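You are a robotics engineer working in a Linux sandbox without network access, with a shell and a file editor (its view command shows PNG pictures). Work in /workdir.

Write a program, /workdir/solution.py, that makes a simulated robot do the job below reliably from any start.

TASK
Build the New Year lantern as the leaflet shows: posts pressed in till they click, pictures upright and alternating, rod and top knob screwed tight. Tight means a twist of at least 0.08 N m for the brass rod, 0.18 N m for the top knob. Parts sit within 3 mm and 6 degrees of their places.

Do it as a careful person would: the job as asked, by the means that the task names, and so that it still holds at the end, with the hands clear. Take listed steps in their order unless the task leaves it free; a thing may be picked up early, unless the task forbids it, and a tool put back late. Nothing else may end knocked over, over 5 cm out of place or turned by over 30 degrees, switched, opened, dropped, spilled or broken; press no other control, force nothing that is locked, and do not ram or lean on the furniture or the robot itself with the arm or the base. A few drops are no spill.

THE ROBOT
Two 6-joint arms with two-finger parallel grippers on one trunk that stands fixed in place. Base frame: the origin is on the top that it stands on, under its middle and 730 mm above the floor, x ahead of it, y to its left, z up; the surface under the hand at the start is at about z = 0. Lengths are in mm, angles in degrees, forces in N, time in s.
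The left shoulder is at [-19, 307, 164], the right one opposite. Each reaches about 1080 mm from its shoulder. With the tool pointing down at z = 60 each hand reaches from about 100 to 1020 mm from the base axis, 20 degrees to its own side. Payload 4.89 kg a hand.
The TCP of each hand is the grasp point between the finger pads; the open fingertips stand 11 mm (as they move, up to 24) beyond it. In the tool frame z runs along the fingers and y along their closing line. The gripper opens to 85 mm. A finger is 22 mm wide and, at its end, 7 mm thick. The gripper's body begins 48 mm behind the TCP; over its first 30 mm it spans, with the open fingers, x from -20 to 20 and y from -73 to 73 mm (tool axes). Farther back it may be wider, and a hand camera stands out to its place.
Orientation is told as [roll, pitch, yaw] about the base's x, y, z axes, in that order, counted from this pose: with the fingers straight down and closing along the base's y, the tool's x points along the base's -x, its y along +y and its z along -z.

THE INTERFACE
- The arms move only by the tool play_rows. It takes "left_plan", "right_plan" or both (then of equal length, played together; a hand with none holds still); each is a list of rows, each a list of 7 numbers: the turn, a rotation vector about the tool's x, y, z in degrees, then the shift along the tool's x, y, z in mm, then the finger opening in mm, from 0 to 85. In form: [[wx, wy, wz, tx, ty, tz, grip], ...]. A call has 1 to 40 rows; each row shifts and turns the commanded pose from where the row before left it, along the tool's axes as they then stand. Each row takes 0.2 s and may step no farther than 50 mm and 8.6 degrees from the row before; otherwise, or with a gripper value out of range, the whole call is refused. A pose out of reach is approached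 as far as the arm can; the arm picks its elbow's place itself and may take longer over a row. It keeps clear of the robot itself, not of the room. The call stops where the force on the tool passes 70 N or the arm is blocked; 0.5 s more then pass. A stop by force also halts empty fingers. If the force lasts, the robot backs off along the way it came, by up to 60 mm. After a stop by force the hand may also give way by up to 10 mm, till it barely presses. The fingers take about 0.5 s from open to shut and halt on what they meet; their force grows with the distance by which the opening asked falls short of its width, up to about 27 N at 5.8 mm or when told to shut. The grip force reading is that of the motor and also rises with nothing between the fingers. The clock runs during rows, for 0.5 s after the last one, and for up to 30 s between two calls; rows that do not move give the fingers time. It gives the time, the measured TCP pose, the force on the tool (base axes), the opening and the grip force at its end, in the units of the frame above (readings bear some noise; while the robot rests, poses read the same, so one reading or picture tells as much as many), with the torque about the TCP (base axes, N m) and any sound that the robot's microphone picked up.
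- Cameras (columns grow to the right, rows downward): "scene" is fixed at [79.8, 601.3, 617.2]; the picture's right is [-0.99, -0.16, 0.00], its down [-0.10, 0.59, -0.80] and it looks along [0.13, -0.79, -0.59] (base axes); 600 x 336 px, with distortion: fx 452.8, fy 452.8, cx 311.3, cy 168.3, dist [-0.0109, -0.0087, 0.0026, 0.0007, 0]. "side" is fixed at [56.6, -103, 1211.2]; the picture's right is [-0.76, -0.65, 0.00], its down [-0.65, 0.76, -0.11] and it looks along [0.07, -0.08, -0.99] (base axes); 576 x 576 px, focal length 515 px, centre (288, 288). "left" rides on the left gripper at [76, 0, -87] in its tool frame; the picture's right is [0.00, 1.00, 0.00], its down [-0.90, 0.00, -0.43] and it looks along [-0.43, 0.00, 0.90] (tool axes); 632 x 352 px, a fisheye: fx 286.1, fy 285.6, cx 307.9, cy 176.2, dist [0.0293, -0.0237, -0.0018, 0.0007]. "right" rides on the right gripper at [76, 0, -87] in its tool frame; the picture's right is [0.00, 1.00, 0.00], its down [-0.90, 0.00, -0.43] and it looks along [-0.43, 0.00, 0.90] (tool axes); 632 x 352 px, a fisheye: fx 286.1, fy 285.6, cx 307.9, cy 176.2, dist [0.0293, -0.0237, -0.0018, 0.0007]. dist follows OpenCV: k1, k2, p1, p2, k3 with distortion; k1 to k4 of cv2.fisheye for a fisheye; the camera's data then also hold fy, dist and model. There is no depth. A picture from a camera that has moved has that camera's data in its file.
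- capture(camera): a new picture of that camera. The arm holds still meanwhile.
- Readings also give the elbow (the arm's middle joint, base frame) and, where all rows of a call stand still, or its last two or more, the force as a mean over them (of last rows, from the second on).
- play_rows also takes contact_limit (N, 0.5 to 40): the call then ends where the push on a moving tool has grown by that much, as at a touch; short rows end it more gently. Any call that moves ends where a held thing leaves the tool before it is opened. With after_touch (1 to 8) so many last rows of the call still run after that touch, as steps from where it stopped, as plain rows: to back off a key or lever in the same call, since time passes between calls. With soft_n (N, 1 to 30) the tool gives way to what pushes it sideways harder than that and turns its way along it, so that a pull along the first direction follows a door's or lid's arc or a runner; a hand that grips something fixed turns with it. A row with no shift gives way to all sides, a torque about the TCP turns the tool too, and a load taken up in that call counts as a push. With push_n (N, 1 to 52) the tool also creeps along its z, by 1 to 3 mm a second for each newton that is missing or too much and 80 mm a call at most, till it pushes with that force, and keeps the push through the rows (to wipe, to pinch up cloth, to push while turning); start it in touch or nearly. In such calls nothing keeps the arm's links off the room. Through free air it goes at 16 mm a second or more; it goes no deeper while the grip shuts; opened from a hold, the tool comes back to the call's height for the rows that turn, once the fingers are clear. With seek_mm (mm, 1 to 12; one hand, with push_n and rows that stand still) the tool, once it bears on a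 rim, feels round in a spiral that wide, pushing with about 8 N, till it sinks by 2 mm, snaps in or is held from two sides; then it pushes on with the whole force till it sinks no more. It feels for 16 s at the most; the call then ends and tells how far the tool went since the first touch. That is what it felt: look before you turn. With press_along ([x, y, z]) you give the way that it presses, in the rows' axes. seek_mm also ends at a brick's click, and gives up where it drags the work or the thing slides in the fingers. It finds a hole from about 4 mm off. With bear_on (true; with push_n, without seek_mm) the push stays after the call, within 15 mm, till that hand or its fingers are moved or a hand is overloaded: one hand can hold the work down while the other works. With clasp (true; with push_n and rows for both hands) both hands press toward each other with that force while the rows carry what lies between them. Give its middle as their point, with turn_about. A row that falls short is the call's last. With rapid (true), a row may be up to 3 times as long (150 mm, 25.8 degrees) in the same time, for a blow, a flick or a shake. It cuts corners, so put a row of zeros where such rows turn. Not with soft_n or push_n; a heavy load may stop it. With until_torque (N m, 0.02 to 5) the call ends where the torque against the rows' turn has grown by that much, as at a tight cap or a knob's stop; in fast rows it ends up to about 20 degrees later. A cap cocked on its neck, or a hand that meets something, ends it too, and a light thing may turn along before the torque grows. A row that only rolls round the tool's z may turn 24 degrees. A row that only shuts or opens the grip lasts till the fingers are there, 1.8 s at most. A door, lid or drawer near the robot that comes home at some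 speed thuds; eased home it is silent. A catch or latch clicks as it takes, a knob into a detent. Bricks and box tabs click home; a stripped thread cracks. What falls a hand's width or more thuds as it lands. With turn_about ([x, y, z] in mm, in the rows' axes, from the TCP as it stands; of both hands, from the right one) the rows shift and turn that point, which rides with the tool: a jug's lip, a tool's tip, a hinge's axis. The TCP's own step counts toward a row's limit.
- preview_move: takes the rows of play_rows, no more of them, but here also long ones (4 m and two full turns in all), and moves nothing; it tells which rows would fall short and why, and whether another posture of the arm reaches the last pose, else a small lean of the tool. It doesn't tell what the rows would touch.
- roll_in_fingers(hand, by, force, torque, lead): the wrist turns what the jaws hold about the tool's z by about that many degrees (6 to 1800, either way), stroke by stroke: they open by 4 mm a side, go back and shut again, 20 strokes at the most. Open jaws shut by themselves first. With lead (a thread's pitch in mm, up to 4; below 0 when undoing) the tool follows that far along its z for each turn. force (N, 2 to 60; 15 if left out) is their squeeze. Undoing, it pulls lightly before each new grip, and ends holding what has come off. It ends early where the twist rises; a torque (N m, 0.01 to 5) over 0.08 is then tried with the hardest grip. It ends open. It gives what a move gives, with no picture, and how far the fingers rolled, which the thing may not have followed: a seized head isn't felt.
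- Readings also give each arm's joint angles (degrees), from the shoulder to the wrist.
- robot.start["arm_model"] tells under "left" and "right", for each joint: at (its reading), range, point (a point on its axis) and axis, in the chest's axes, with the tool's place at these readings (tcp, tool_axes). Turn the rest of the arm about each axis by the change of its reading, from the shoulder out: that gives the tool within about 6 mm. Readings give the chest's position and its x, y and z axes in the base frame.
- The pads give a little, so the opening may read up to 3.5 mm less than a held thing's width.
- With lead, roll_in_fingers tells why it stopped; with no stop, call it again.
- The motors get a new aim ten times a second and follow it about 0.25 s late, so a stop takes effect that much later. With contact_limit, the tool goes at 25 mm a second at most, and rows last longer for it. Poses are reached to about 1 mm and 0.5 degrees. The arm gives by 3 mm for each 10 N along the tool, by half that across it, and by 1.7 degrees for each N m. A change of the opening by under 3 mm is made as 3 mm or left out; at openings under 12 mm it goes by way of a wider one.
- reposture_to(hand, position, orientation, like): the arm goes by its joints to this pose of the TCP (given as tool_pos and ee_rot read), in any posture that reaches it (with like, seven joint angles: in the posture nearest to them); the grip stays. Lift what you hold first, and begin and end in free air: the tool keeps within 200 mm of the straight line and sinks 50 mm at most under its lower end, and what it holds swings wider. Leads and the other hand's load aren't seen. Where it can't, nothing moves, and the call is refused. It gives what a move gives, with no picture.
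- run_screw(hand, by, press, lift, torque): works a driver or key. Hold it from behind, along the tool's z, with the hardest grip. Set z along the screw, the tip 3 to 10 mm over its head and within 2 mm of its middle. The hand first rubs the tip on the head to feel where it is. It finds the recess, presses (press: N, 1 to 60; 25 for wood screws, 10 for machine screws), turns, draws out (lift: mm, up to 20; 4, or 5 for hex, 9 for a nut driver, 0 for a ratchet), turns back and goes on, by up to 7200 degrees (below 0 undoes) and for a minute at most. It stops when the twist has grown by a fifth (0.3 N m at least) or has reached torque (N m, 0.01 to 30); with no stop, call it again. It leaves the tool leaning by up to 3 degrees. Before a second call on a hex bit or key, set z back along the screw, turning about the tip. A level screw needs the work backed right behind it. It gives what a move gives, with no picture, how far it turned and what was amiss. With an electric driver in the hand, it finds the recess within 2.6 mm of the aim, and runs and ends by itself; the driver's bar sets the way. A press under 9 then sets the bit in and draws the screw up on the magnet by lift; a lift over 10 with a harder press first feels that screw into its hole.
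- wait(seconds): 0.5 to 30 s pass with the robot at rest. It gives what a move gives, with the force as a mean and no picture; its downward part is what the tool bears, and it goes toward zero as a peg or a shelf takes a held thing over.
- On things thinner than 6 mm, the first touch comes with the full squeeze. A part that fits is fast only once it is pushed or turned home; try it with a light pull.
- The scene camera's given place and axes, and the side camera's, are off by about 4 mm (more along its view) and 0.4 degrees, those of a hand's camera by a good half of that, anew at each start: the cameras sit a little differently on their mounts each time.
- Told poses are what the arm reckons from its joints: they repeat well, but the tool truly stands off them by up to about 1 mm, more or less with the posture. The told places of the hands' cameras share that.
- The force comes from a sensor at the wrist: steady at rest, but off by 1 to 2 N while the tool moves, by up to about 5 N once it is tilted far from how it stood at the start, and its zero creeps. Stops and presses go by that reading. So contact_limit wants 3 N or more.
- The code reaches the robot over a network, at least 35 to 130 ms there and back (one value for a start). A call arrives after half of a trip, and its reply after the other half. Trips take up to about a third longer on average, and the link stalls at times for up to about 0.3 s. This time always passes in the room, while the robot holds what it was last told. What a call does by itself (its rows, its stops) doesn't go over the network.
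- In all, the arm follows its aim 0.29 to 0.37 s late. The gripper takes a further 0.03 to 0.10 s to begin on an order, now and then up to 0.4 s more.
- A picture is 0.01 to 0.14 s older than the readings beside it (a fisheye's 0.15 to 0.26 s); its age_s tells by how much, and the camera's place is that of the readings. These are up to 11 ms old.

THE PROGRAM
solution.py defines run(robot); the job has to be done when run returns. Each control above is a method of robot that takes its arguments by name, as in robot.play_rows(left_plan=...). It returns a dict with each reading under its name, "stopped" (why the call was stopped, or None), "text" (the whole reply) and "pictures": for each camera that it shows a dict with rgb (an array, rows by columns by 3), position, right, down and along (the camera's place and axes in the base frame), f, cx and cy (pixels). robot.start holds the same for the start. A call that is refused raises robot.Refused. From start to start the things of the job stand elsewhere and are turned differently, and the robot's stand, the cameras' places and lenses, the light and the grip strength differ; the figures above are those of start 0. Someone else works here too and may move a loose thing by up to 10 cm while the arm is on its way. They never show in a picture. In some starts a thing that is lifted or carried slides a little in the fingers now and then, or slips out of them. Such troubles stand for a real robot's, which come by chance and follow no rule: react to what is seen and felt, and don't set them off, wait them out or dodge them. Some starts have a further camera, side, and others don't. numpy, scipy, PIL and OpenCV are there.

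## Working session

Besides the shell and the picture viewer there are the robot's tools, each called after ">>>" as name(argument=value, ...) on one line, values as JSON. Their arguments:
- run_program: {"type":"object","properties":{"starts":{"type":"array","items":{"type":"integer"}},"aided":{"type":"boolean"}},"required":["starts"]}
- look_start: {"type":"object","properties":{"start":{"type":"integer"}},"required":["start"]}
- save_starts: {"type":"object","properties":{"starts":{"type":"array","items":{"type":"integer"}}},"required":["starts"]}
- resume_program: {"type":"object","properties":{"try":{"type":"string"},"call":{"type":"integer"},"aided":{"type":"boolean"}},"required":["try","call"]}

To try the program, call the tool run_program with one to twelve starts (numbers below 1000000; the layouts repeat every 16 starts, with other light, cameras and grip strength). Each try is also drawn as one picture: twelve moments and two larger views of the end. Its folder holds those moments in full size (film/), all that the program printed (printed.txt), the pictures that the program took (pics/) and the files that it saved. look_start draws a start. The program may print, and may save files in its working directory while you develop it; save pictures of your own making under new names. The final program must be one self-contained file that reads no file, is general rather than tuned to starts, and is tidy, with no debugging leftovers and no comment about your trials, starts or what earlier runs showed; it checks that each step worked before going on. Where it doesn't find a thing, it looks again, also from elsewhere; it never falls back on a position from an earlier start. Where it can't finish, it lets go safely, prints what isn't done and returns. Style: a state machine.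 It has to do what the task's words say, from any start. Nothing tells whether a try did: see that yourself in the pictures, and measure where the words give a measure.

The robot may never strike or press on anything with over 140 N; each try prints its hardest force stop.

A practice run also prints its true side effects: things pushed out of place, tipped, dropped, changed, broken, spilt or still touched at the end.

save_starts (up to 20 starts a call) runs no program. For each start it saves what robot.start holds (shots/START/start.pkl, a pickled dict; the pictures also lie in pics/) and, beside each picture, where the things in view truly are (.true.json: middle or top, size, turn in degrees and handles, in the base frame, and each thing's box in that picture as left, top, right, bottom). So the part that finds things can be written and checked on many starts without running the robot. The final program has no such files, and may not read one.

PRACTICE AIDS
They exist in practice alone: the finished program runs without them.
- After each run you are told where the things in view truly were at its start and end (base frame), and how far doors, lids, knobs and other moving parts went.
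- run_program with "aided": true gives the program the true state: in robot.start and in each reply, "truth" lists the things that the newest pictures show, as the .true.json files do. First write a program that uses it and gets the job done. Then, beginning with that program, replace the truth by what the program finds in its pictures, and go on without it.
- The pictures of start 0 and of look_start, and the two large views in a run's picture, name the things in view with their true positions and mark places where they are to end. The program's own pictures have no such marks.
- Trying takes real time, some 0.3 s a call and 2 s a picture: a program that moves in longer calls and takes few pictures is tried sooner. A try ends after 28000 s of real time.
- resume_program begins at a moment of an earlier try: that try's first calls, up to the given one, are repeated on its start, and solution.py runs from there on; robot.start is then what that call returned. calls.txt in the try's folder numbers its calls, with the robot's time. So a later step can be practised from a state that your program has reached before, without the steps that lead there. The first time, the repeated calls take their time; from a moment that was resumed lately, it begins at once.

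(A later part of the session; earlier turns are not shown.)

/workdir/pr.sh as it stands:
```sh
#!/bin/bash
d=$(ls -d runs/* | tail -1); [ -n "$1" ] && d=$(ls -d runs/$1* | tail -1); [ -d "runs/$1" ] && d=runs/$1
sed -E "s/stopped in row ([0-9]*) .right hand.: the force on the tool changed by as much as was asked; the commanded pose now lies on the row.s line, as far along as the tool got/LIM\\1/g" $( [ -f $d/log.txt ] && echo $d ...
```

```bash
cd /workdir; ./pr.sh 038_start51 170 | sed -n '/move shade/,$p' | head -50; echo; ./pr.sh 038_start43 170 | sed -n '/SABOTAGE/,$p' | grep -v "cand" | head -40
```

```text
[119 470s]   move shade tube [  46. -106.    0.] z [-4.  2. -9.] to [ 419.8 -358.6   35.7] z [-1.  4. -9.] merit 0.61 w 55
[121 480s]   see shade tube NO q 0.06 tone 0.14 moved [-10.8  -3.    0. ] 0.0 err [ 49.2 -12.    0. ] yaw 0 tilt 0.0/0
[121 480s] Trouble: the shade tube is not where it was
[121 480s] recover cpu 76
[122 481s] search cpu 76
[128 492s]   cand shade tube 1.20 q 0.66 tone 0.83 at [-14.7 -97.5  35. ] z [0. 0. 1.] err [-0.7 -0.5  0. ] yaw 0 tilt 0.0/0
[128 492s]   cand shade tube 0.82 q 0.53 tone 0.78 at [-17.5 -95.2  31.2] z [ 0.1 -0.1  1. ] err [-3.5  1.8 -3.8] yaw 0 tilt 6.9/0
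[128 492s]   cand shade tube 0.30 q 0.29 tone 0.51 at [ -4.4 -94.9  43.2] z [-0.8  0.5  0.4] err [9.6 2.1 8.2] yaw 0 tilt 66.3/0
[134 504s]   cand shade tube 1.42 q 0.76 tone 0.94 at [-13.5 -96.8  35. ] z [0. 0. 1.] err [0.5 0.2 0. ] yaw 0 tilt 0.0/0
[134 504s]   cand shade tube 1.42 q 0.75 tone 0.95 at [-13.5 -96.8  35. ] z [0. 0. 1.] err [ 0.5  0.2 -0. ] yaw 0 tilt 0.0/0
[134 504s]   cand shade tube 1.42 q 0.75 tone 0.94 at [-13.5 -96.8  35. ] z [0. 0. 1.] err [0.5 0.2 0. ] yaw 0 tilt 0.0/0
[134 504s] resume cpu 79
[134 504s] next_step cpu 79
[134 504s] fetch cpu 177
[134 504s]   move shade tube [-13.5 -96.8   0. ] z [ 6.  4. -7.] to [ 419.8 -358.6   35.7] z [ 5. -5. -7.] merit 0.41 w 55
[136 539s]   see shade tube ok q 0.78 tone 1.0 moved [0.7 0.6 0. ] 0.0 err [1.2 0.7 0. ] yaw 0 tilt 0.0/0
[139 545s]   grasp shade tube gap 54.3 F [ 0.7 -0.1  0.2] off [ 0.   0.3 -0.1]
[140 547s] bring cpu 177
[140 547s]   SABOTAGE row 5 of 40
[141 550s]    heard: thud
[142 552s] Trouble: the shade tube slipped out of the fingers
[142 552s] recover cpu 177
[142 552s] search cpu 177
[148 562s]   cand shade tube 0.01 q 0.21 tone 0.33 at [-58.5  41.  154.1] z [ 0.9 -0.2  0.4] 
[148 562s]   cand shade tube -0.15 q 0.23 tone 0.05 at [-75.9 -35.2 102.6] z [-0.1  0.7  0.7] 
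[148 562s]   cand shade tube -0.15 q 0.20 tone 0.1 at [-68.   45.4 125.4] z [-0.4  0.8  0.5] 
[155 592s]   cand shade tube -0.37 q 0.10 tone 0.0 at [-64.1  45.7 153.7] z [ 0.9 -0.1  0.4] 
[161 603s]   cand shade tube 0.00 q 0.29 tone 0.01 at [ 218.9 -179.3   38.4] z [0.1 0.2 1. ] 
[161 603s]   cand shade tube -0.04 q 0.35 tone 0.06 at [ 206.  -143.    27.5] z [1.  0.2 0. ] 
[161 603s]   cand shade tube -0.05 q 0.37 tone 0.03 at [ 224.  -179.4   27.5] z [ 1. -0.  0.] 
[171 625s]   cand shade tube 0.02 q 0.47 tone 0.05 at [ 233.1 -213.2   38.3] z [-0.2  0.2  1. ] 
[171 625s]   cand shade tube -0.03 q 0.43 tone 0.04 at [ 229.  -180.    27.5] z [-0.9 -0.3  0. ] 
[171 625s]   cand shade tube -0.11 q 0.42 tone 0.01 at [ 233.2 -209.9   13.2] z [-0.9  0.   0.3] 
[182 664s]   cand shade tube 0.10 q 0.46 tone 0.19 at [ 435.6 -365.1   23.8] z [-0.9  0.2  0.3] 
[182 664s]   cand shade tube -0.02 q 0.38 tone 0.1 at [ 231.  -208.5   27.5] z [0.9 0.3 0. ] 
[182 664s]   cand shade tube -0.23 q 0.36 tone 0.02 at [ 227.9 -191.8   15.8] z [ 0.8 -0.5 -0.2] 
[182 664s] resume cpu 200
[182 664s] next_step cpu 200
[182 664s] Trouble: the shade tube has not been seen
[182 664s] recover cpu 200
[182 664s] search cpu 200
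[192 695s]   cand shade tube 0.73 q 0.21 tone 0.79 at [  355.4 -1123.6    27.5] z [-1. -0.  0.] 
[192 695s]   cand shade tube 0.63 q 0.12 tone 0.79 at [  362.3 -1134.     35. ] z [0. 0. 1.] 
[192 695s]   cand shade tube 0.59 q 0.12 tone 0.76 at [  343.6 -1130.     27.5] z [-0.7  0.7  0. ] 
[198 713s]   cand shade tube 0.96 q 0.27 tone 0.97 at [  372.6 -1149.6    27.5] z [ 0. -1.  0.] 
[198 713s]   cand shade tube 0.77 q 0.12 tone 0.93 at [  372.3 -1151.1    27.5] z [0.9 0.4 0. ] 
[198 713s]   cand shade tube 0.67 q 0.06 tone 0.89 at [  361.6 -1135.1    35. ] z [0. 0. 1.] 
[210 762s]   cand shade tube 0.75 q 0.14 tone 0.87 at [  293.7 -1127.5    27.5] z [-1.  -0.1  0. ] 
[210 762s]   cand shade tube 0.75 q 0.19 tone 0.83 at [  366.9 -1123.2    27.5] z [-1. -0.  0.] 
[210 762s]   cand shade tube 0.74 q 0.36 tone 0.66 at [   86.2 -1053.4    27.5] z [-0.8  0.6  0. ] 

[165 594s]   SABOTAGE row 2 of 25
[166 597s]    heard: thud
[167 599s]    heard: thud
[167 599s] Trouble: the post slipped out of the fingers
[167 599s] recover cpu 96
[167 599s] search cpu 96
[218 729s] resume cpu 120
[218 729s] next_step cpu 120
[218 729s] fetch cpu 125
[218 729s]   move post [ 220.4 -728.2   10. ] z [  0.   0. -10.] to [ 336.6 -542.3   17.7] z [  0.   0. -10.] merit 1.25 w 14
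[220 742s]   see stand ok q 0.54 tone None moved [0.4 0.1 0. ] 2.5 
[220 742s]   see post ok q 0.42 tone 0.7 moved [0. 0. 0.] 0.0 err [42.1 -7.1 -0.5] yaw 0 tilt 0.0/0
[223 748s]   grasp post gap 14.1 F [ 0.1 -0.2  0.2] off [ 0.  -0.   0.1]
[224 750s] bring cpu 126
[227 760s]   see post ok q 0.68 tone 0.89 moved [ 0.4 -0.6  0.1] 0.0 err [152.2 138.   39.2] yaw 0 tilt 0.3/0
[227 760s]   see base ok q 0.90 tone None moved [0.  0.6 0. ] 0.0 err [-0.4 -0.2 -0.5] yaw 0 tilt 0.0/0
[227 760s] gauge cpu 126
[229 764s]   stop: stopped in row 11 (right hand): LIM F [ 0.4 -0.2  0.5] p [ 345.2 -532.6  119.1]
[229 764s]   lower [ 0.6 -0.   0.3] F [ 0.4 -0.2  0.5]
[231 766s]   see post ok q 0.88 tone 0.81 moved [ 0.6 -0.7  0. ] 0.0 err [161.2 147.   38.5] yaw 0 tilt 0.3/0
[235 774s]   lower [ 0.7 -0.1 -1.8] F [-0.1 -0.2  2.7]
[236 776s]   stop: stopped in row 5 (right hand): LIM F [-0.2 -0.8  1.4] p [ 336.2 -540.8  109.2]
[236 776s]   lower [ 0.8 -0.6 -1.8] F [-0.2 -0.8  1.4]
[238 779s] press cpu 126
[241 786s]   stop: stopped in row 10 (right hand): LIM F [ 0.6 -0.5  1.3] p [ 336.5 -542.   156.9]
[241 786s]   lower [-0.1 -0.2 -2.7] F [ 0.6 -0.5  1.3]
[242 788s]    heard: snap
[243 790s] check cpu 126
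[244 790s]   see base ok q 0.90 tone None moved [-0.3 -0.4  0. ] -0.3 err [-0.7 -0.6 -0.5] yaw 0 tilt 0.0/0
[244 790s] next_step cpu 126
[244 790s] fetch cpu 131
[244 790s]   move post [ 178.7 -720.2   10. ] z [  0.   0. -10.] to [ 371.1 -481.1   17.7] z [  0.   0. -10.] merit 1.30 w 14
[246 799s]   see stand ok q 0.55 tone None moved [-0.9  0.7  0. ] -0.8 
[246 799s]   see post ok q 0.57 tone 0.79 moved [0. 0. 0.] 0.0 err [ 0.2  0.7 -0.5] yaw 0 tilt 0.0/0
[249 805s]   grasp post gap 14.1 F [ 0.2 -0.4  0.7] off [ 0.2 -0.1 -0. ]
[250 807s] bring cpu 131
[253 818s]   see post ok q 0.78 tone 0.76 moved [0.  0.4 0. ] 0.0 err [0.8 0.2 0.5] yaw 0 tilt 0.2/0
[253 818s]   see base ok q 0.75 tone None moved [0.4 0.2 0. ] 0.3 err [-0.3 -0.4 -0.5] yaw 0 tilt 0.0/0
[253 818s] fit cpu 131
[256 825s]   lower [ 0.2 -0.  -1.5] F [1.4 0.9 3.1]
```

```bash
cd /workdir && for x in "42 cannot" "45 between" "49 where" "49 between" "52 jade.ring.slipped"; do set -- $x; echo "== $x"; ./pr.sh 038_start$1 170 | grep -B8 -A14 -m1 "Trouble.*$2"; done
```

```text
== 42 cannot
[352 1103s]   see bamboo pane ok q 0.98 tone 0.84 moved [-0.   0.1  1.9] 0.0 err [0.3 0.9 1.6] yaw -1 tilt 0.2/0
[352 1103s]   check bamboo pane True 1.9
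[352 1103s] next_step cpu 137
[352 1103s] fetch cpu 138
[352 1103s]   move bamboo pane [ 396.4 -541.2    6. ] z [-2. -3. -9.] to [ 285.3 -638.1   22.4] z [ 3.  1. -9.] merit 1.24 w 4
[354 1108s]   see rack ok q 0.69 tone None moved [-0.7  1.6  0. ] 0.3 
[354 1108s]   see bamboo pane ok q 0.67 tone 0.38 moved [0.1 0.2 0. ] 0.0 err [-4.3  3.8 -0. ] yaw 1 tilt 0.1/3
[356 1115s]   stop: stopped in row 9 (right hand): LIM F [0.9 0.5 1.7] p [ 397.5 -536.1  157.2]
[357 1116s] Trouble: the bamboo pane cannot be reached as it seemed
[357 1116s] recover cpu 138
[357 1116s] search cpu 138
[363 1127s]   cand bamboo pane 1.38 q 0.82 tone 0.71 at [ 398.9 -542.    69.1] z [ 0. -0.  1.] err [-1.1  1.   0.1] yaw -0 tilt 2.4/3
[363 1127s]   cand bamboo pane 1.38 q 0.82 tone 0.71 at [ 398.9 -542.    69.1] z [ 0. -0.  1.] err [-1.1  1.   0.1] yaw -0 tilt 2.4/3
[363 1127s]   cand bamboo pane 1.27 q 0.82 tone 0.71 at [ 398.9 -542.    69.1] z [ 0. -0.  1.] err [-1.1  1.   0.1] yaw -0 tilt 2.4/3
[369 1141s]   cand bamboo pane 1.49 q 0.80 tone 0.75 at [ 398.7 -542.    69.7] z [ 0. -0.  1.] err [-1.3  1.   0.7] yaw 0 tilt 2.8/3
[369 1141s]   cand bamboo pane 1.49 q 0.80 tone 0.75 at [ 398.7 -542.    69.7] z [ 0. -0.  1.] err [-1.3  1.   0.7] yaw 0 tilt 2.8/3
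[369 1141s]   cand bamboo pane 1.49 q 0.80 tone 0.75 at [ 398.7 -542.    69.7] z [ 0. -0.  1.] err [-1.3  1.   0.7] yaw 0 tilt 2.8/3
[369 1141s] resume cpu 142
[369 1141s] next_step cpu 142
[369 1141s] fetch cpu 142
[369 1141s]   move bamboo pane [ 396.3 -540.     6. ] z [ 2.  3. -9.] to [ 285.3 -638.1   22.4] z [ 3.  1. -9.] merit 1.24 w 4
[371 1149s]   see rack ok q 0.77 tone None moved [0.9 0.5 0. ] -0.3 
[371 1149s]   see bamboo pane ok q 1.00 tone 0.75 moved [-0.3 -0.3  0. ] 0.0 err [-0.9  1.2 -0.1] yaw 0 tilt 2.7/3
== 45 between
[421 1238s]   see base ok q 0.81 tone None moved [ 0.  -0.2  0. ] -0.1 err [ 0.3  1.  -0.5] yaw -0 tilt 0.0/0
[421 1238s]   see roof ok q 0.87 tone 0.86 moved [ 0.  -0.  -0.1] -0.0 err [ 0.2  0.1 -0.1] yaw -0 tilt 0.2/0
[421 1238s]   check roof True -0.1
[421 1238s] next_step cpu 138
[421 1238s] fetch cpu 140
[421 1238s]   move jade ring [  86. -690.    0.] z [  3.   0. -10.] to [ 425.3 -452.   182. ] z [  2.  -1. -10.] merit 1.24 w 30
[423 1246s]   see jade ring ok q 0.81 tone 0.99 moved [3.8 5.7 0. ] 0.0 err [ 0.8 -0.3  0. ] yaw 0 tilt 0.0/0
[426 1253s]   grasp jade ring gap 0.0 F [0.2 0.1 0.6] off [-0.   0.2 -0.3]
[428 1256s] Trouble: the jade ring is not between the fingers
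[428 1256s] recover cpu 140
[428 1256s] search cpu 140
[434 1268s]   cand jade ring 1.32 q 0.81 tone 0.8 at [  51.3 -650.2    5. ] z [0. 0. 1.] err [-0.7 -1.2  0. ] yaw 0 tilt 0.0/0
[434 1268s]   cand jade ring 1.19 q 0.87 tone 0.81 at [  51.4 -649.8    2.9] z [0.1 0.  1. ] err [-0.6 -0.8 -2.1] yaw 0 tilt 3.3/0
[434 1268s]   cand jade ring -0.29 q 0.07 tone 0.0 at [  89.3 -678.9    5. ] z [0. 0. 1.] err [ 37.3 -29.9   0. ] yaw 0 tilt 0.0/0
[440 1280s]   cand jade ring 1.18 q 0.76 tone 0.72 at [  52.1 -649.7    5. ] z [0. 0. 1.] err [ 0.1 -0.7  0. ] yaw 0 tilt 0.0/0
[440 1280s]   cand jade ring 0.71 q 0.48 tone 0.72 at [  51.3 -650.4    6.8] z [-0.4  0.5  0.8] err [-0.7 -1.4  1.8] yaw 0 tilt 37.1/0
[440 1280s]   cand jade ring -0.33 q 0.03 tone 0.0 at [  86.9 -677.6    5. ] z [0. 0. 1.] err [ 34.9 -28.6   0. ] yaw 0 tilt 0.0/0
[440 1280s] resume cpu 143
[440 1280s] next_step cpu 143
[440 1280s] fetch cpu 144
[440 1280s]   move jade ring [  52.1 -649.7    0. ] z [  1.   2. -10.] to [ 425.3 -452.   182. ] z [  2.  -1. -10.] merit 1.24 w 30
[443 1292s]   see jade ring ok q 0.85 tone 1.0 moved [0.3 0.3 0. ] 0.0 err [ 0.3 -0.4  0. ] yaw 0 tilt 0.0/0
[446 1298s]   grasp jade ring gap 29.7 F [0.8 0.6 0.7] off [-0.2 -0.1  0.3]
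== 49 where
[304 997s]   see base ok q 0.63 tone None moved [-1.  -0.8  0. ] -0.3 err [ 1.4 -0.4 -0.5] yaw 0 tilt 0.0/0
[304 997s]   see blossom pane ok q 0.93 tone 0.92 moved [-0.1  0.   1.3] -0.0 err [0.7 0.3 1. ] yaw 0 tilt 0.1/0
[304 997s]   check blossom pane True 1.3
[304 997s] next_step cpu 116
[304 997s] fetch cpu 117
[304 997s]   move bamboo pane [ 213.1 -178.     6. ] z [-1. -3. -9.] to [ 441.7 -304.8   22.4] z [-3.  1. -9.] merit 1.27 w 4
[306 1005s]   see rack ok q 0.62 tone None moved [-0.1 -1.4  0. ] 1.1 
[306 1005s]   see bamboo pane NO q 0.38 tone 0.04 moved [-1.3 -7.4  0. ] -0.0 err [ 36.1 -15.2  -0. ] yaw 0 tilt 0.1/3
[306 1005s] Trouble: the bamboo pane is not where it was
[306 1005s] recover cpu 117
[306 1005s] search cpu 117
[312 1016s]   cand bamboo pane 1.22 q 0.81 tone 0.73 at [236.3 -95.5  28.7] z [ 0.3  1.  -0. ] err [ 1.3  0.5 -0.3] yaw 18 tilt 92.7/93
[312 1016s]   cand bamboo pane 1.13 q 0.55 tone 0.73 at [ 231.5 -112.1   30. ] z [ 0.3  1.  -0. ] err [ -3.5 -16.1   1. ] yaw 52 tilt 90.8/93
[312 1016s]   cand bamboo pane 1.10 q 0.81 tone 0.73 at [236.3 -95.5  28.7] z [-0.3 -1.   0. ] err [ 1.3  0.5 -0.3] yaw 18 tilt 87.3/93
[318 1029s]   cand bamboo pane 1.35 q 0.88 tone 0.75 at [236.3 -95.   29.4] z [ 0.3  1.  -0. ] err [1.3 1.  0.4] yaw 15 tilt 92.2/93
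[318 1029s]   cand bamboo pane 1.20 q 0.63 tone 0.72 at [ 230.9 -112.5   30. ] z [ 0.3  1.  -0. ] err [ -4.1 -16.5   1. ] yaw 12 tilt 92.8/93
[318 1029s]   cand bamboo pane 1.18 q 0.87 tone 0.75 at [236.3 -95.   29.4] z [-0.3 -1.   0. ] err [1.3 1.  0.4] yaw 15 tilt 87.8/93
[318 1029s] resume cpu 121
[318 1029s] next_step cpu 121
[318 1029s] fetch cpu 122
[318 1029s]   move bamboo pane [ 217.8 -155.2   31.8] z [-2. -7. -7.] to [  71.7 -151.4    6. ] z [-1. -7. -7.] merit 1.28 w 4
[320 1039s]   see bamboo pane ok q 0.90 tone 0.68 moved [-1.5  0.4 -0.1] -5.1 err [-0.2  1.4 -0.2] yaw 10 tilt 92.6/93
[323 1048s]   grasp bamboo pane gap 4.0 F [ 0.2 -1.3  0.8] off [ 0.2  0.2 -0.1]
== 49 between
[423 1298s]   see base ok q 0.81 tone None moved [-0.1  0.6  0. ] 0.0 err [ 1.8  0.9 -0.5] yaw 0 tilt 0.0/0
[423 1298s]   see jade ring ok q 0.92 tone 0.86 moved [-1.   0.   1.7] -0.0 err [-0.2  1.   1.7] yaw 0 tilt 0.4/0
[423 1298s]   check jade ring True 1.7
[423 1298s] next_step cpu 132
[423 1298s] fetch cpu 138
[423 1298s]   move top knob [ 182. -366.    0.] z [-5. -5. -7.] to [ 336. -204.    0.] z [-6. -4. -7.] merit 0.98 w 28
[425 1310s]   see top knob ok q 1.00 tone 1.0 moved [1.3 4.2 0. ] 0.0 
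[428 1317s]   grasp top knob gap 0.0 F [ 1.1 -1.1 -0.3] off [0.2 0.1 0.2]
[430 1321s] Trouble: the top knob is not between the fingers
[430 1321s] recover cpu 139
[430 1321s] search cpu 139
[436 1332s]   cand top knob 1.11 q 0.65 tone 0.76 at [ 223.  -396.2   14. ] z [0. 0. 1.] 
[436 1332s]   cand top knob 0.38 q 0.47 tone 0.89 at [ 224.7 -396.2    8.7] z [-0.2 -0.1 -1. ] 
[436 1332s]   cand top knob -0.13 q 0.23 tone 0.0 at [ 176.6 -367.8   14. ] z [0. 0. 1.] 
[444 1352s]   cand top knob 1.47 q 0.76 tone 1.0 at [ 222.4 -396.6   14. ] z [0. 0. 1.] 
[444 1352s]   cand top knob 0.88 q 0.41 tone 0.8 at [ 223.5 -397.2   13.7] z [-1.  -0.2  0. ] 
[444 1352s]   cand top knob 0.85 q 0.33 tone 0.82 at [ 223.6 -397.2   13.7] z [-1.  -0.1  0. ] 
[444 1352s] resume cpu 143
[444 1352s] next_step cpu 143
[444 1352s] fetch cpu 156
[444 1352s]   move top knob [ 222.4 -396.6    0. ] z [-6.  6. -5.] to [ 336. -204.    0.] z [-8. -2. -5.] merit 0.66 w 28
[447 1380s]   see top knob ok q 0.75 tone 1.0 moved [-0.1 -0.7  0. ] 0.0 
[450 1387s]   grasp top knob gap 28.1 F [ 2.3  0.7 -1.4] off [0.3 0.  0.2]
== 52 jade.ring.slipped
[429 1233s] next_step cpu 122
[429 1233s] fetch cpu 124
[429 1233s]   move jade ring [ 354. -762.    0.] z [  0.   0. -10.] to [ 406.6 -299.9  182. ] z [  0.   0. -10.] merit 1.30 w 30
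[431 1242s]   see jade ring ok q 0.76 tone 1.0 moved [-1. -0.  0.] 0.0 err [-0. -0.  0.] yaw 0 tilt 0.0/0
[434 1249s]   grasp jade ring gap 27.9 F [ 0.3 -0.8  0.5] off [ 0.7 -0.1 -0.3]
[435 1250s] bring cpu 124
[436 1254s]   stop: stopped in row 15 (right hand): the held thing left the tool F [ 0.5 -0.2 -0.4] p [ 356.  -761.9  232.6]
[436 1254s]    heard: thud
[437 1255s] Trouble: the jade ring slipped out of the fingers
[437 1255s] recover cpu 124
[437 1255s] search cpu 124
[443 1266s]   cand jade ring 1.09 q 0.75 tone 0.82 at [ 399.  -773.8   12.7] z [ 1.  -0.2  0.1] err [ 1.   0.2 -1.3] yaw 0 tilt 86.2/90
[443 1266s]   cand jade ring -0.28 q 0.08 tone 0.0 at [ 358.3 -764.9    5. ] z [0. 0. 1.] err [-39.7   9.1  -9. ] yaw 0 tilt 0.0/90
[443 1266s]   cand jade ring -0.28 q 0.08 tone 0.0 at [ 357.7 -765.5    5. ] z [0. 0. 1.] err [-40.3   8.5  -9. ] yaw 0 tilt 0.0/90
[449 1278s]   cand jade ring 1.23 q 0.77 tone 0.93 at [ 398.5 -774.1   13.2] z [ 1.  -0.2  0. ] err [ 0.5 -0.1 -0.8] yaw 0 tilt 89.7/90
[449 1278s]   cand jade ring 0.57 q 0.39 tone 0.69 at [ 397.6 -774.1   13.5] z [-0.7  0.   0.7] err [-0.4 -0.1 -0.5] yaw 0 tilt 46.1/90
[449 1278s]   cand jade ring -0.33 q 0.03 tone 0.0 at [ 355.2 -767.1    5. ] z [0. 0. 1.] err [-42.8   6.9  -9. ] yaw 0 tilt 0.0/90
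[449 1278s] resume cpu 127
[449 1278s] next_step cpu 127
[449 1278s] unblock cpu 127
[453 1294s] Trouble: the jade ring had to be pushed aside
[453 1294s] recover cpu 131
[453 1294s] search cpu 131
```

```bash
cd /workdir && cat src/a_core.py && sed -n 1,150p src/b_world.py
```

```text
"""Builds the New Year lantern with the right arm, guided by its hand camera.

Lengths are in mm, angles in degrees, forces in N; places are in the robot's base frame.
"""
import collections
import functools
import heapq
import itertools
import math

import cv2
import numpy as np
from scipy import ndimage
from scipy.spatial.transform import Rotation

# ---------------------------------------------------------------- small geometry

UP = np.array([0.0, 0.0, 1.0])
TOOL_DOWN = np.diag([-1.0, 1.0, -1.0])
MIRROR = np.diag([1.0, -1.0, 1.0])


def vec(*values):
    return np.hstack(values).astype(float)


def norm(v):
    return float(np.linalg.norm(v))


def unit(v):
    return v / (np.linalg.norm(v, axis=-1, keepdims=True) + 1e-12)


def wrap(angle, period=360.0):
    return (angle + period / 2) % period - period / 2


def heading(angle):
    return vec(math.cos(math.radians(angle)), math.sin(math.radians(angle)), 0)


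def bearing(v):
    return math.degrees(math.atan2(v[1], v[0]))


def turn(rotvec):
    return Rotation.from_rotvec(rotvec, degrees=True).as_matrix()


def rotvec_of(matrix):
    return Rotation.from_matrix(matrix).as_rotvec(degrees=True)


def yawed(angle):
    return turn(UP * angle)


def tool_axes(yaw, lean=0.0):
    """Tool axes: the camera sits on the side opposite to yaw; a positive lean lowers it, a negative one raises it."""
    return yawed(yaw) @ turn([0, -lean, 0]) @ TOOL_DOWN


class Pose:
    """A rigid placement: position p and axes R."""

    def __init__(self, p=(0, 0, 0), R=np.eye(3)):
        self.p, self.R = np.array(p, float), np.array(R, float)

    def __matmul__(self, other):
        return Pose(self.p + self.R @ other.p, self.R @ other.R)

    def __call__(self, points):
        return np.asarray(points, float) @ self.R.T + self.p

    def __add__(self, shift):
        return Pose(self.p + shift, self.R)

    def __sub__(self, shift):
        return Pose(self.p - shift, self.R)

    def inverse(self):
        return Pose(-self.R.T @ self.p, self.R.T)

    def towards(self, other, share):
        return Pose(self.p + share * (other.p - self.p), self.R @ turn(share * rotvec_of(self.R.T @ other.R)))

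    def gap_to(self, other):
        return norm(other.p - self.p), norm(rotvec_of(self.R.T @ other.R))

    @property
    def yaw(self):
        return bearing(self.R[:, 0])

    @property
    def tilt(self):
        return math.degrees(math.acos(np.clip(self.R[2, 2], -1, 1)))


def flat(xy, yaw=0.0, z=0.0):
    return Pose(vec(xy[:2], z), yawed(yaw))


class Trouble(Exception):
    """A step did not work; the state machine decides whether to try again."""


class Missing(Trouble):
    """A thing is not where it was thought to be, and has to be searched for."""

    def __init__(self, thing, how="is not where it was"):
        super().__init__(f"the {thing.kind.name} {how}")
        self.thing = thing


# ---------------------------------------------------------------- the arm's shape

ARM_BASE = vec(60, -420, 164)
SHOULDER_OUT, FOREARM_IN, WRIST_OUT = 138.0, 131.0, 127.0
UPPER_ARM, FOREARM, WRIST_LINK, HAND = 425.0, 392.0, 100.0, 242.0
SIDE_OFFSET = SHOULDER_OUT - FOREARM_IN + WRIST_OUT
JOINT_LOW = vec(-165, -90, 0, 8, -60, 28, -171)
JOINT_HIGH = vec(165, 100, 0, 156, 265, 143, 171)
SHOULDER_RADIUS = 84.0
SHOULDER_SWEEP = SHOULDER_OUT + SHOULDER_RADIUS


def chain(q):
    """Shoulder, elbow (both ends) and wrist points of the right arm, and its tool pose."""
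    swing, lift, _, bend, nod, sway, roll = np.radians(q)
    ahead = vec(math.cos(swing), math.sin(swing), 0)
    left = vec(-ahead[1], ahead[0], 0)
    along = lambda angle: math.sin(angle) * ahead + math.cos(angle) * UP
    shoulder = ARM_BASE + SHOULDER_OUT * left
    elbow = shoulder + UPPER_ARM * along(lift)
    inner_elbow = elbow - FOREARM_IN * left
    wrist1 = inner_elbow + FOREARM * along(lift + bend)
    wrist2 = wrist1 + WRIST_OUT * left
    link = along(lift + bend - nod + math.pi / 2)
    wrist3 = wrist2 + WRIST_LINK * link
    z = left * math.cos(sway) - along(lift + bend - nod) * math.sin(sway)
    x = -link * math.cos(roll) - np.cross(z, link) * math.sin(roll)
    tool = Pose(wrist3 + HAND * z, np.stack([x, np.cross(z, x), z], 1))
    return (shoulder, elbow, inner_elbow, wrist1, wrist2, wrist3), tool


def tool_at(q):
    return chain(q)[1]


def joints_for(tool):
    """The right arm's joint angles, elbow up and facing its work, or None where it can't reach."""
    z = tool.R[:, 2]
    wrist = tool.p - HAND * z - ARM_BASE
    out = math.hypot(wrist[0], wrist[1])
    if out < SIDE_OFFSET + 15:
        return None
    swing = bearing(wrist) - math.degrees(math.asin(SIDE_OFFSET / out))
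    ahead, left = heading(swing), heading(swing + 90)
    link = unit(np.cross(z, left))
    reach, rise = (wrist - WRIST_LINK * link) @ ahead, (wrist - WRIST_LINK * link)[2]
    cosine = (reach ** 2 + rise ** 2 - UPPER_ARM ** 2 - FOREARM ** 2) / (2 * UPPER_ARM * FOREARM)
    if abs(cosine) > 1:
        return None
    bend = math.acos(cosine)
    lift = math.atan2(reach, rise) - math.atan2(FOREARM * math.sin(bend), UPPER_ARM + FOREARM * cosine)
    nod = lift + bend - math.atan2(-link[2], link @ ahead)
    sway = math.acos(np.clip(z @ left, -1, 1))
    roll = math.atan2(tool.R[:, 0] @ np.cross(link, z), -tool.R[:, 0] @ link)
    q = vec(wrap(swing), np.degrees([lift, 0, bend, nod, sway, roll]))
    return q if np.all(q >= JOINT_LOW) and np.all(q <= JOINT_HIGH) else None


def fingertip(opening):
    """How far the fingertips stand beyond the TCP."""
    return 11 + 57 * (math.sqrt(1 - ((opening / 2 - 5) / 57) ** 2) - 0.753)


def beads(a, b, radius, count):
    return np.c_[np.linspace(a, b, count), np.linspace(*np.broadcast_to(radius, 2), count)]


HAND_BODY = np.array([[0, -10, -68, 20], [0, 10, -68, 20], [0, -24, -88, 20], [0, 24, -88, 20], [0, 0, -120, 42],
                      [82, 0, -101, 24], [55, 0, -115, 13], [-44, -7, -96, 16], [-44, 7, -96, 16],
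                      [-44, 0, -111, 21], [0, 0, -160, 48], [0, 0, -195, 52]], float)


def hand_balls(opening):
    """Balls (x, y, z, radius) that cover the gripper and its camera, in the tool frame."""
    tip, half = fingertip(opening), opening / 2
    parts = [HAND_BODY]
    for side, edge in itertools.product((-1, 1), (-1, 1)):
        crank = vec(6 * edge, side * (56 + opening / 7), -62 - opening * 0.29)
        parts.append(beads((5 * edge, side * (half + 6), tip - 6), (5 * edge, side * (half + 6), tip - 33), 6, 4))
        parts.append(beads((11 * edge, side * (half + 7), tip - 45), (11 * edge, side * 13, -80), 8, 4))
        parts.append(beads((6 * edge, side * (half + 24), tip - 47), crank, 9, 4))
    return np.vstack(parts)


def arm_balls(points):
    shoulder, elbow, inner_elbow, wrist1, wrist2, wrist3 = points
    return np.vstack([beads(ARM_BASE, shoulder, SHOULDER_RADIUS, 5), beads(shoulder, elbow, SHOULDER_RADIUS, 9)[1:],
                      beads(inner_elbow, wrist1, (78, 62), 8), beads(wrist1, wrist2, 62, 4)[1:],
                      beads(wrist2, wrist3, 62, 3)[1:]])


def placed(pose, balls):
    return np.c_[pose(balls[:, :3]), balls[:, 3]]


def ball_gap(a, b):
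    return float((np.linalg.norm(a[:, None, :3] - b[None, :, :3], axis=2) - a[:, 3:] - b[:, 3]).min())


# ---------------------------------------------------------------- what is in the way

def solid(xy, top, radius=0.0, half=(0.0, 0.0), yaw=0.0, bottom=-50.0):
    """An upright solid whose footprint is a box with rounded corners."""
    return np.array([[xy[0], xy[1], *heading(yaw)[:2], half[0], half[1], radius, bottom, top]], float)


def solid_gaps(balls, solids):
    """Distance from each ball to each solid."""
    dx, dy = balls[:, :1] - solids[:, 0], balls[:, 1:2] - solids[:, 1]
    u = np.abs(dx * solids[:, 2] + dy * solids[:, 3]) - solids[:, 4]
    v = np.abs(dy * solids[:, 2] - dx * solids[:, 3]) - solids[:, 5]
    side = np.hypot(np.maximum(u, 0), np.maximum(v, 0)) + np.minimum(np.maximum(u, v), 0) - solids[:, 6]
    height = np.maximum(solids[:, 7] - balls[:, 2:3], balls[:, 2:3] - solids[:, 8])
    outside = np.hypot(np.maximum(side, 0), np.maximum(height, 0))
    return outside + np.minimum(np.maximum(side, height), 0) - balls[:, 3:]


def cover(points, eye, solids, grown):
    """For each point, the share of its way to the eye that lies behind solids."""
    cos, sin, radius = solids[:, 2], solids[:, 3], solids[:, 6] + grown
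    x, y, way = points[:, :1] - solids[:, 0], points[:, 1:2] - solids[:, 1], (eye - points + 1e-7).T[:, :, None]
    square, lead = way[0] ** 2 + way[1] ** 2, x * way[0] + y * way[1]
    root = lead ** 2 - square * (x ** 2 + y ** 2 - (np.hypot(solids[:, 4], solids[:, 5]) + radius) ** 2)
    enter, leave = ((-lead + sign * np.sqrt(np.maximum(root, 0))) / square for sign in (-1, 1))
    for at, by, half in ((x * cos + y * sin, way[0] * cos + way[1] * sin, solids[:, 4] + radius),
                         (y * cos - x * sin, way[1] * cos - way[0] * sin, solids[:, 5] + radius),
                         (points[:, 2:] - solids[:, 7:].mean(1), way[2], np.ptp(solids[:, 7:], axis=1) / 2 + grown)):
        enter = np.maximum(enter, -at / by - half / np.abs(by))
        leave = np.minimum(leave, -at / by + half / np.abs(by))
    return np.where((leave > np.maximum(enter, 0)) & (enter < 1), leave, 0).max(1, initial=0)


def hidden(points, eye, solids, grown=-0.15):
    return cover(points, eye, solids, grown) > 0


MAST = np.vstack([beads((0, 0, 30), (0, 0, 60), 62, 2), beads((-80, 0, 90), (50, 0, 90), 45, 4),
                  beads((0, 0, 100), (-190, 0, 1100), 45, 22)])
PEDESTAL = beads(ARM_BASE - 150 * UP, ARM_BASE, SHOULDER_RADIUS, 4)
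WRIST_GUARD = np.array([[0, 0, -242, 77], [0, 0, -190, 75], [0, 0, -140, 57], [82, 0, -101, 28]], float)
NO_BALLS, NO_SOLIDS = np.zeros((0, 4)), np.zeros((0, 9))
WALL = solid((1260, 0), 2000, half=(500, 3000))
SHOULDER_SPARE = 10.0  # the shoulder keeps to its circle, so it needs this much less room than the links
UNSEEN_TABLE = solid((400, -400), 280, half=(600, 1200))


class World:
    """The job's things, whatever else stands on the table, and the robot's parts that keep still."""

    def __init__(self):
        self.things = []
        self.haunts = []  # solids for the places where a thing that is being searched for may be
        self.clutter = UNSEEN_TABLE
        self.fixed = MAST

    def group(self, thing):
        """A thing and all that it holds."""
        return [thing] + [rider for other in self.things if other.holder is thing for rider in self.group(other)]

    def known(self, ignore=()):
        return np.vstack([NO_SOLIDS] + [thing.solids() for thing in self.things if thing.pose and thing not in ignore])

    def haunt(self, thing, poses):
        for pose in poses:
            thing.put(pose)
            self.haunts += [member.solids() for member in self.group(thing)]

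    def solids(self, ignore=()):
        return np.vstack([WALL, self.clutter, self.known(ignore), *self.haunts])

    def swing_range(self, swing, ignore=()):
        """How far the shoulder can swing to either side of this angle before it comes near a thing."""
        angles = np.arange(JOINT_LOW[0], JOINT_HIGH[0] + 1)
        balls = np.array([vec(ARM_BASE + SHOULDER_OUT * heading(angle + 90), SHOULDER_RADIUS) for angle in angles])
        gaps = solid_gaps(balls, self.known(ignore)).min(1, initial=100) + SHOULDER_SPARE
        barred = angles[gaps < min(TRAVEL_ROOM[1], np.interp(swing, angles, gaps) - 1.5)]
        return barred[barred < swing].max(initial=-180), barred[barred > swing].min(initial=180)

    def room(self, opening, load=NO_BALLS, ignore=()):
        """A function of the joint angles that gives three gaps: the hand's, the arm's, and the robot's to itself."""
        hand, solids = hand_balls(opening), self.solids(ignore)
        body = hand[:len(HAND_BODY)]
        guard = np.vstack([WRIST_GUARD, body[:-2], hand[len(HAND_BODY)::3], load])
        carried = np.vstack([hand, load])

        def gaps(q):
            if q is None:
                return np.full(3, -math.inf)
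            points, tool = chain(q)
            arm, front, low = arm_balls(points), placed(tool, guard), placed(tool, body)
            near = solids[solid_gaps(vec(tool((0, 0, -60)), 290)[None], solids)[0] < 0]
            ahead = placed(tool, carried)
            return vec(solid_gaps(ahead, near).min(initial=60), (solid_gaps(arm, solids).min(1) + SHOULDER_SPARE * (np.arange(len(arm)) < 6)).min(),
                       min(ball_gap(np.vstack([arm, front]), self.fixed) + 5,
                           ball_gap(front, np.vstack([PEDESTAL, arm[:13]])) + 2,
                           (arm[:, 2] - arm[:, 3]).min(), (low[:, 2] - low[:, 3]).min(),
                           8 * (ahead[:, 2] - ahead[:, 3]).min() + 20))

        return gaps

    def room_holding(self, thing, seat, opening):
        """The same while the hand holds a thing at this seat in the tool frame."""
        group, into_hand = self.group(thing), seat @ thing.pose.inverse()
        load = np.vstack([(into_hand @ member.pose)(member.kind.skin) for member in group])
        return self.room(opening, np.c_[load, np.ones(len(load))], group)


# ---------------------------------------------------------------- moving the arms

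ROW_MM, ROW_DEG = 45.0, 8.0
TRAVEL_ROOM = vec(22, 11, 4)


def eased(count):
    """Shares from 0 to 1 whose first and last steps are shorter than those in between."""
    steps = np.minimum(1.0, np.minimum(np.arange(count) + 1, count - np.arange(count)) / 3)
    return np.cumsum(steps) / steps.sum()


def joint_steps(a, b, mm, degrees):
    """How many even steps keep the tool's steps from joints a to b within these sizes."""
    poses = [tool_at(a + (b - a) * s) for s in np.linspace(0, 1, 9)]
    gaps = np.array([p.gap_to(n) for p, n in zip(poses, poses[1:])]).max(0) * 8
    return max(1, math.ceil(max(gaps[0] / mm, gaps[1] / degrees)))


def rising(q, by, along=UP):
    """Joint waypoints that take the tool straight on by so much."""
    return [joints_for(tool_at(q) + step * along) for step in np.linspace(0, by, math.ceil(by / 70) + 1)[1:]]


def find_route(start, goal, room, tries=400):
    """Joint waypoints from start to goal that leave room, or None. Less room will do near the two ends."""
    ends = [(tool_at(q).p, room(q) - 1) for q in (start, goal)]
    draw = np.random.default_rng(1)

    def free(q, growth):
        place = tool_at(q).p
        need = np.min([TRAVEL_ROOM] + [gaps + growth * max(0, norm(place - p) - 25) for p, gaps in ends], 0)
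        return np.all(room(q) >= need)

    def clear(a, b, growth):
        shares = np.linspace(0, 1, joint_steps(a, b, 16, 4) + 1)[1:]
        return all(free(a + (b - a) * s, growth) for s in draw.permutation(shares))

    tall = lambda q: vec(q[0], -5, 0, 80, 75, 90, q[6])
    level = ends[1][0][2] - ends[0][0][2]
```

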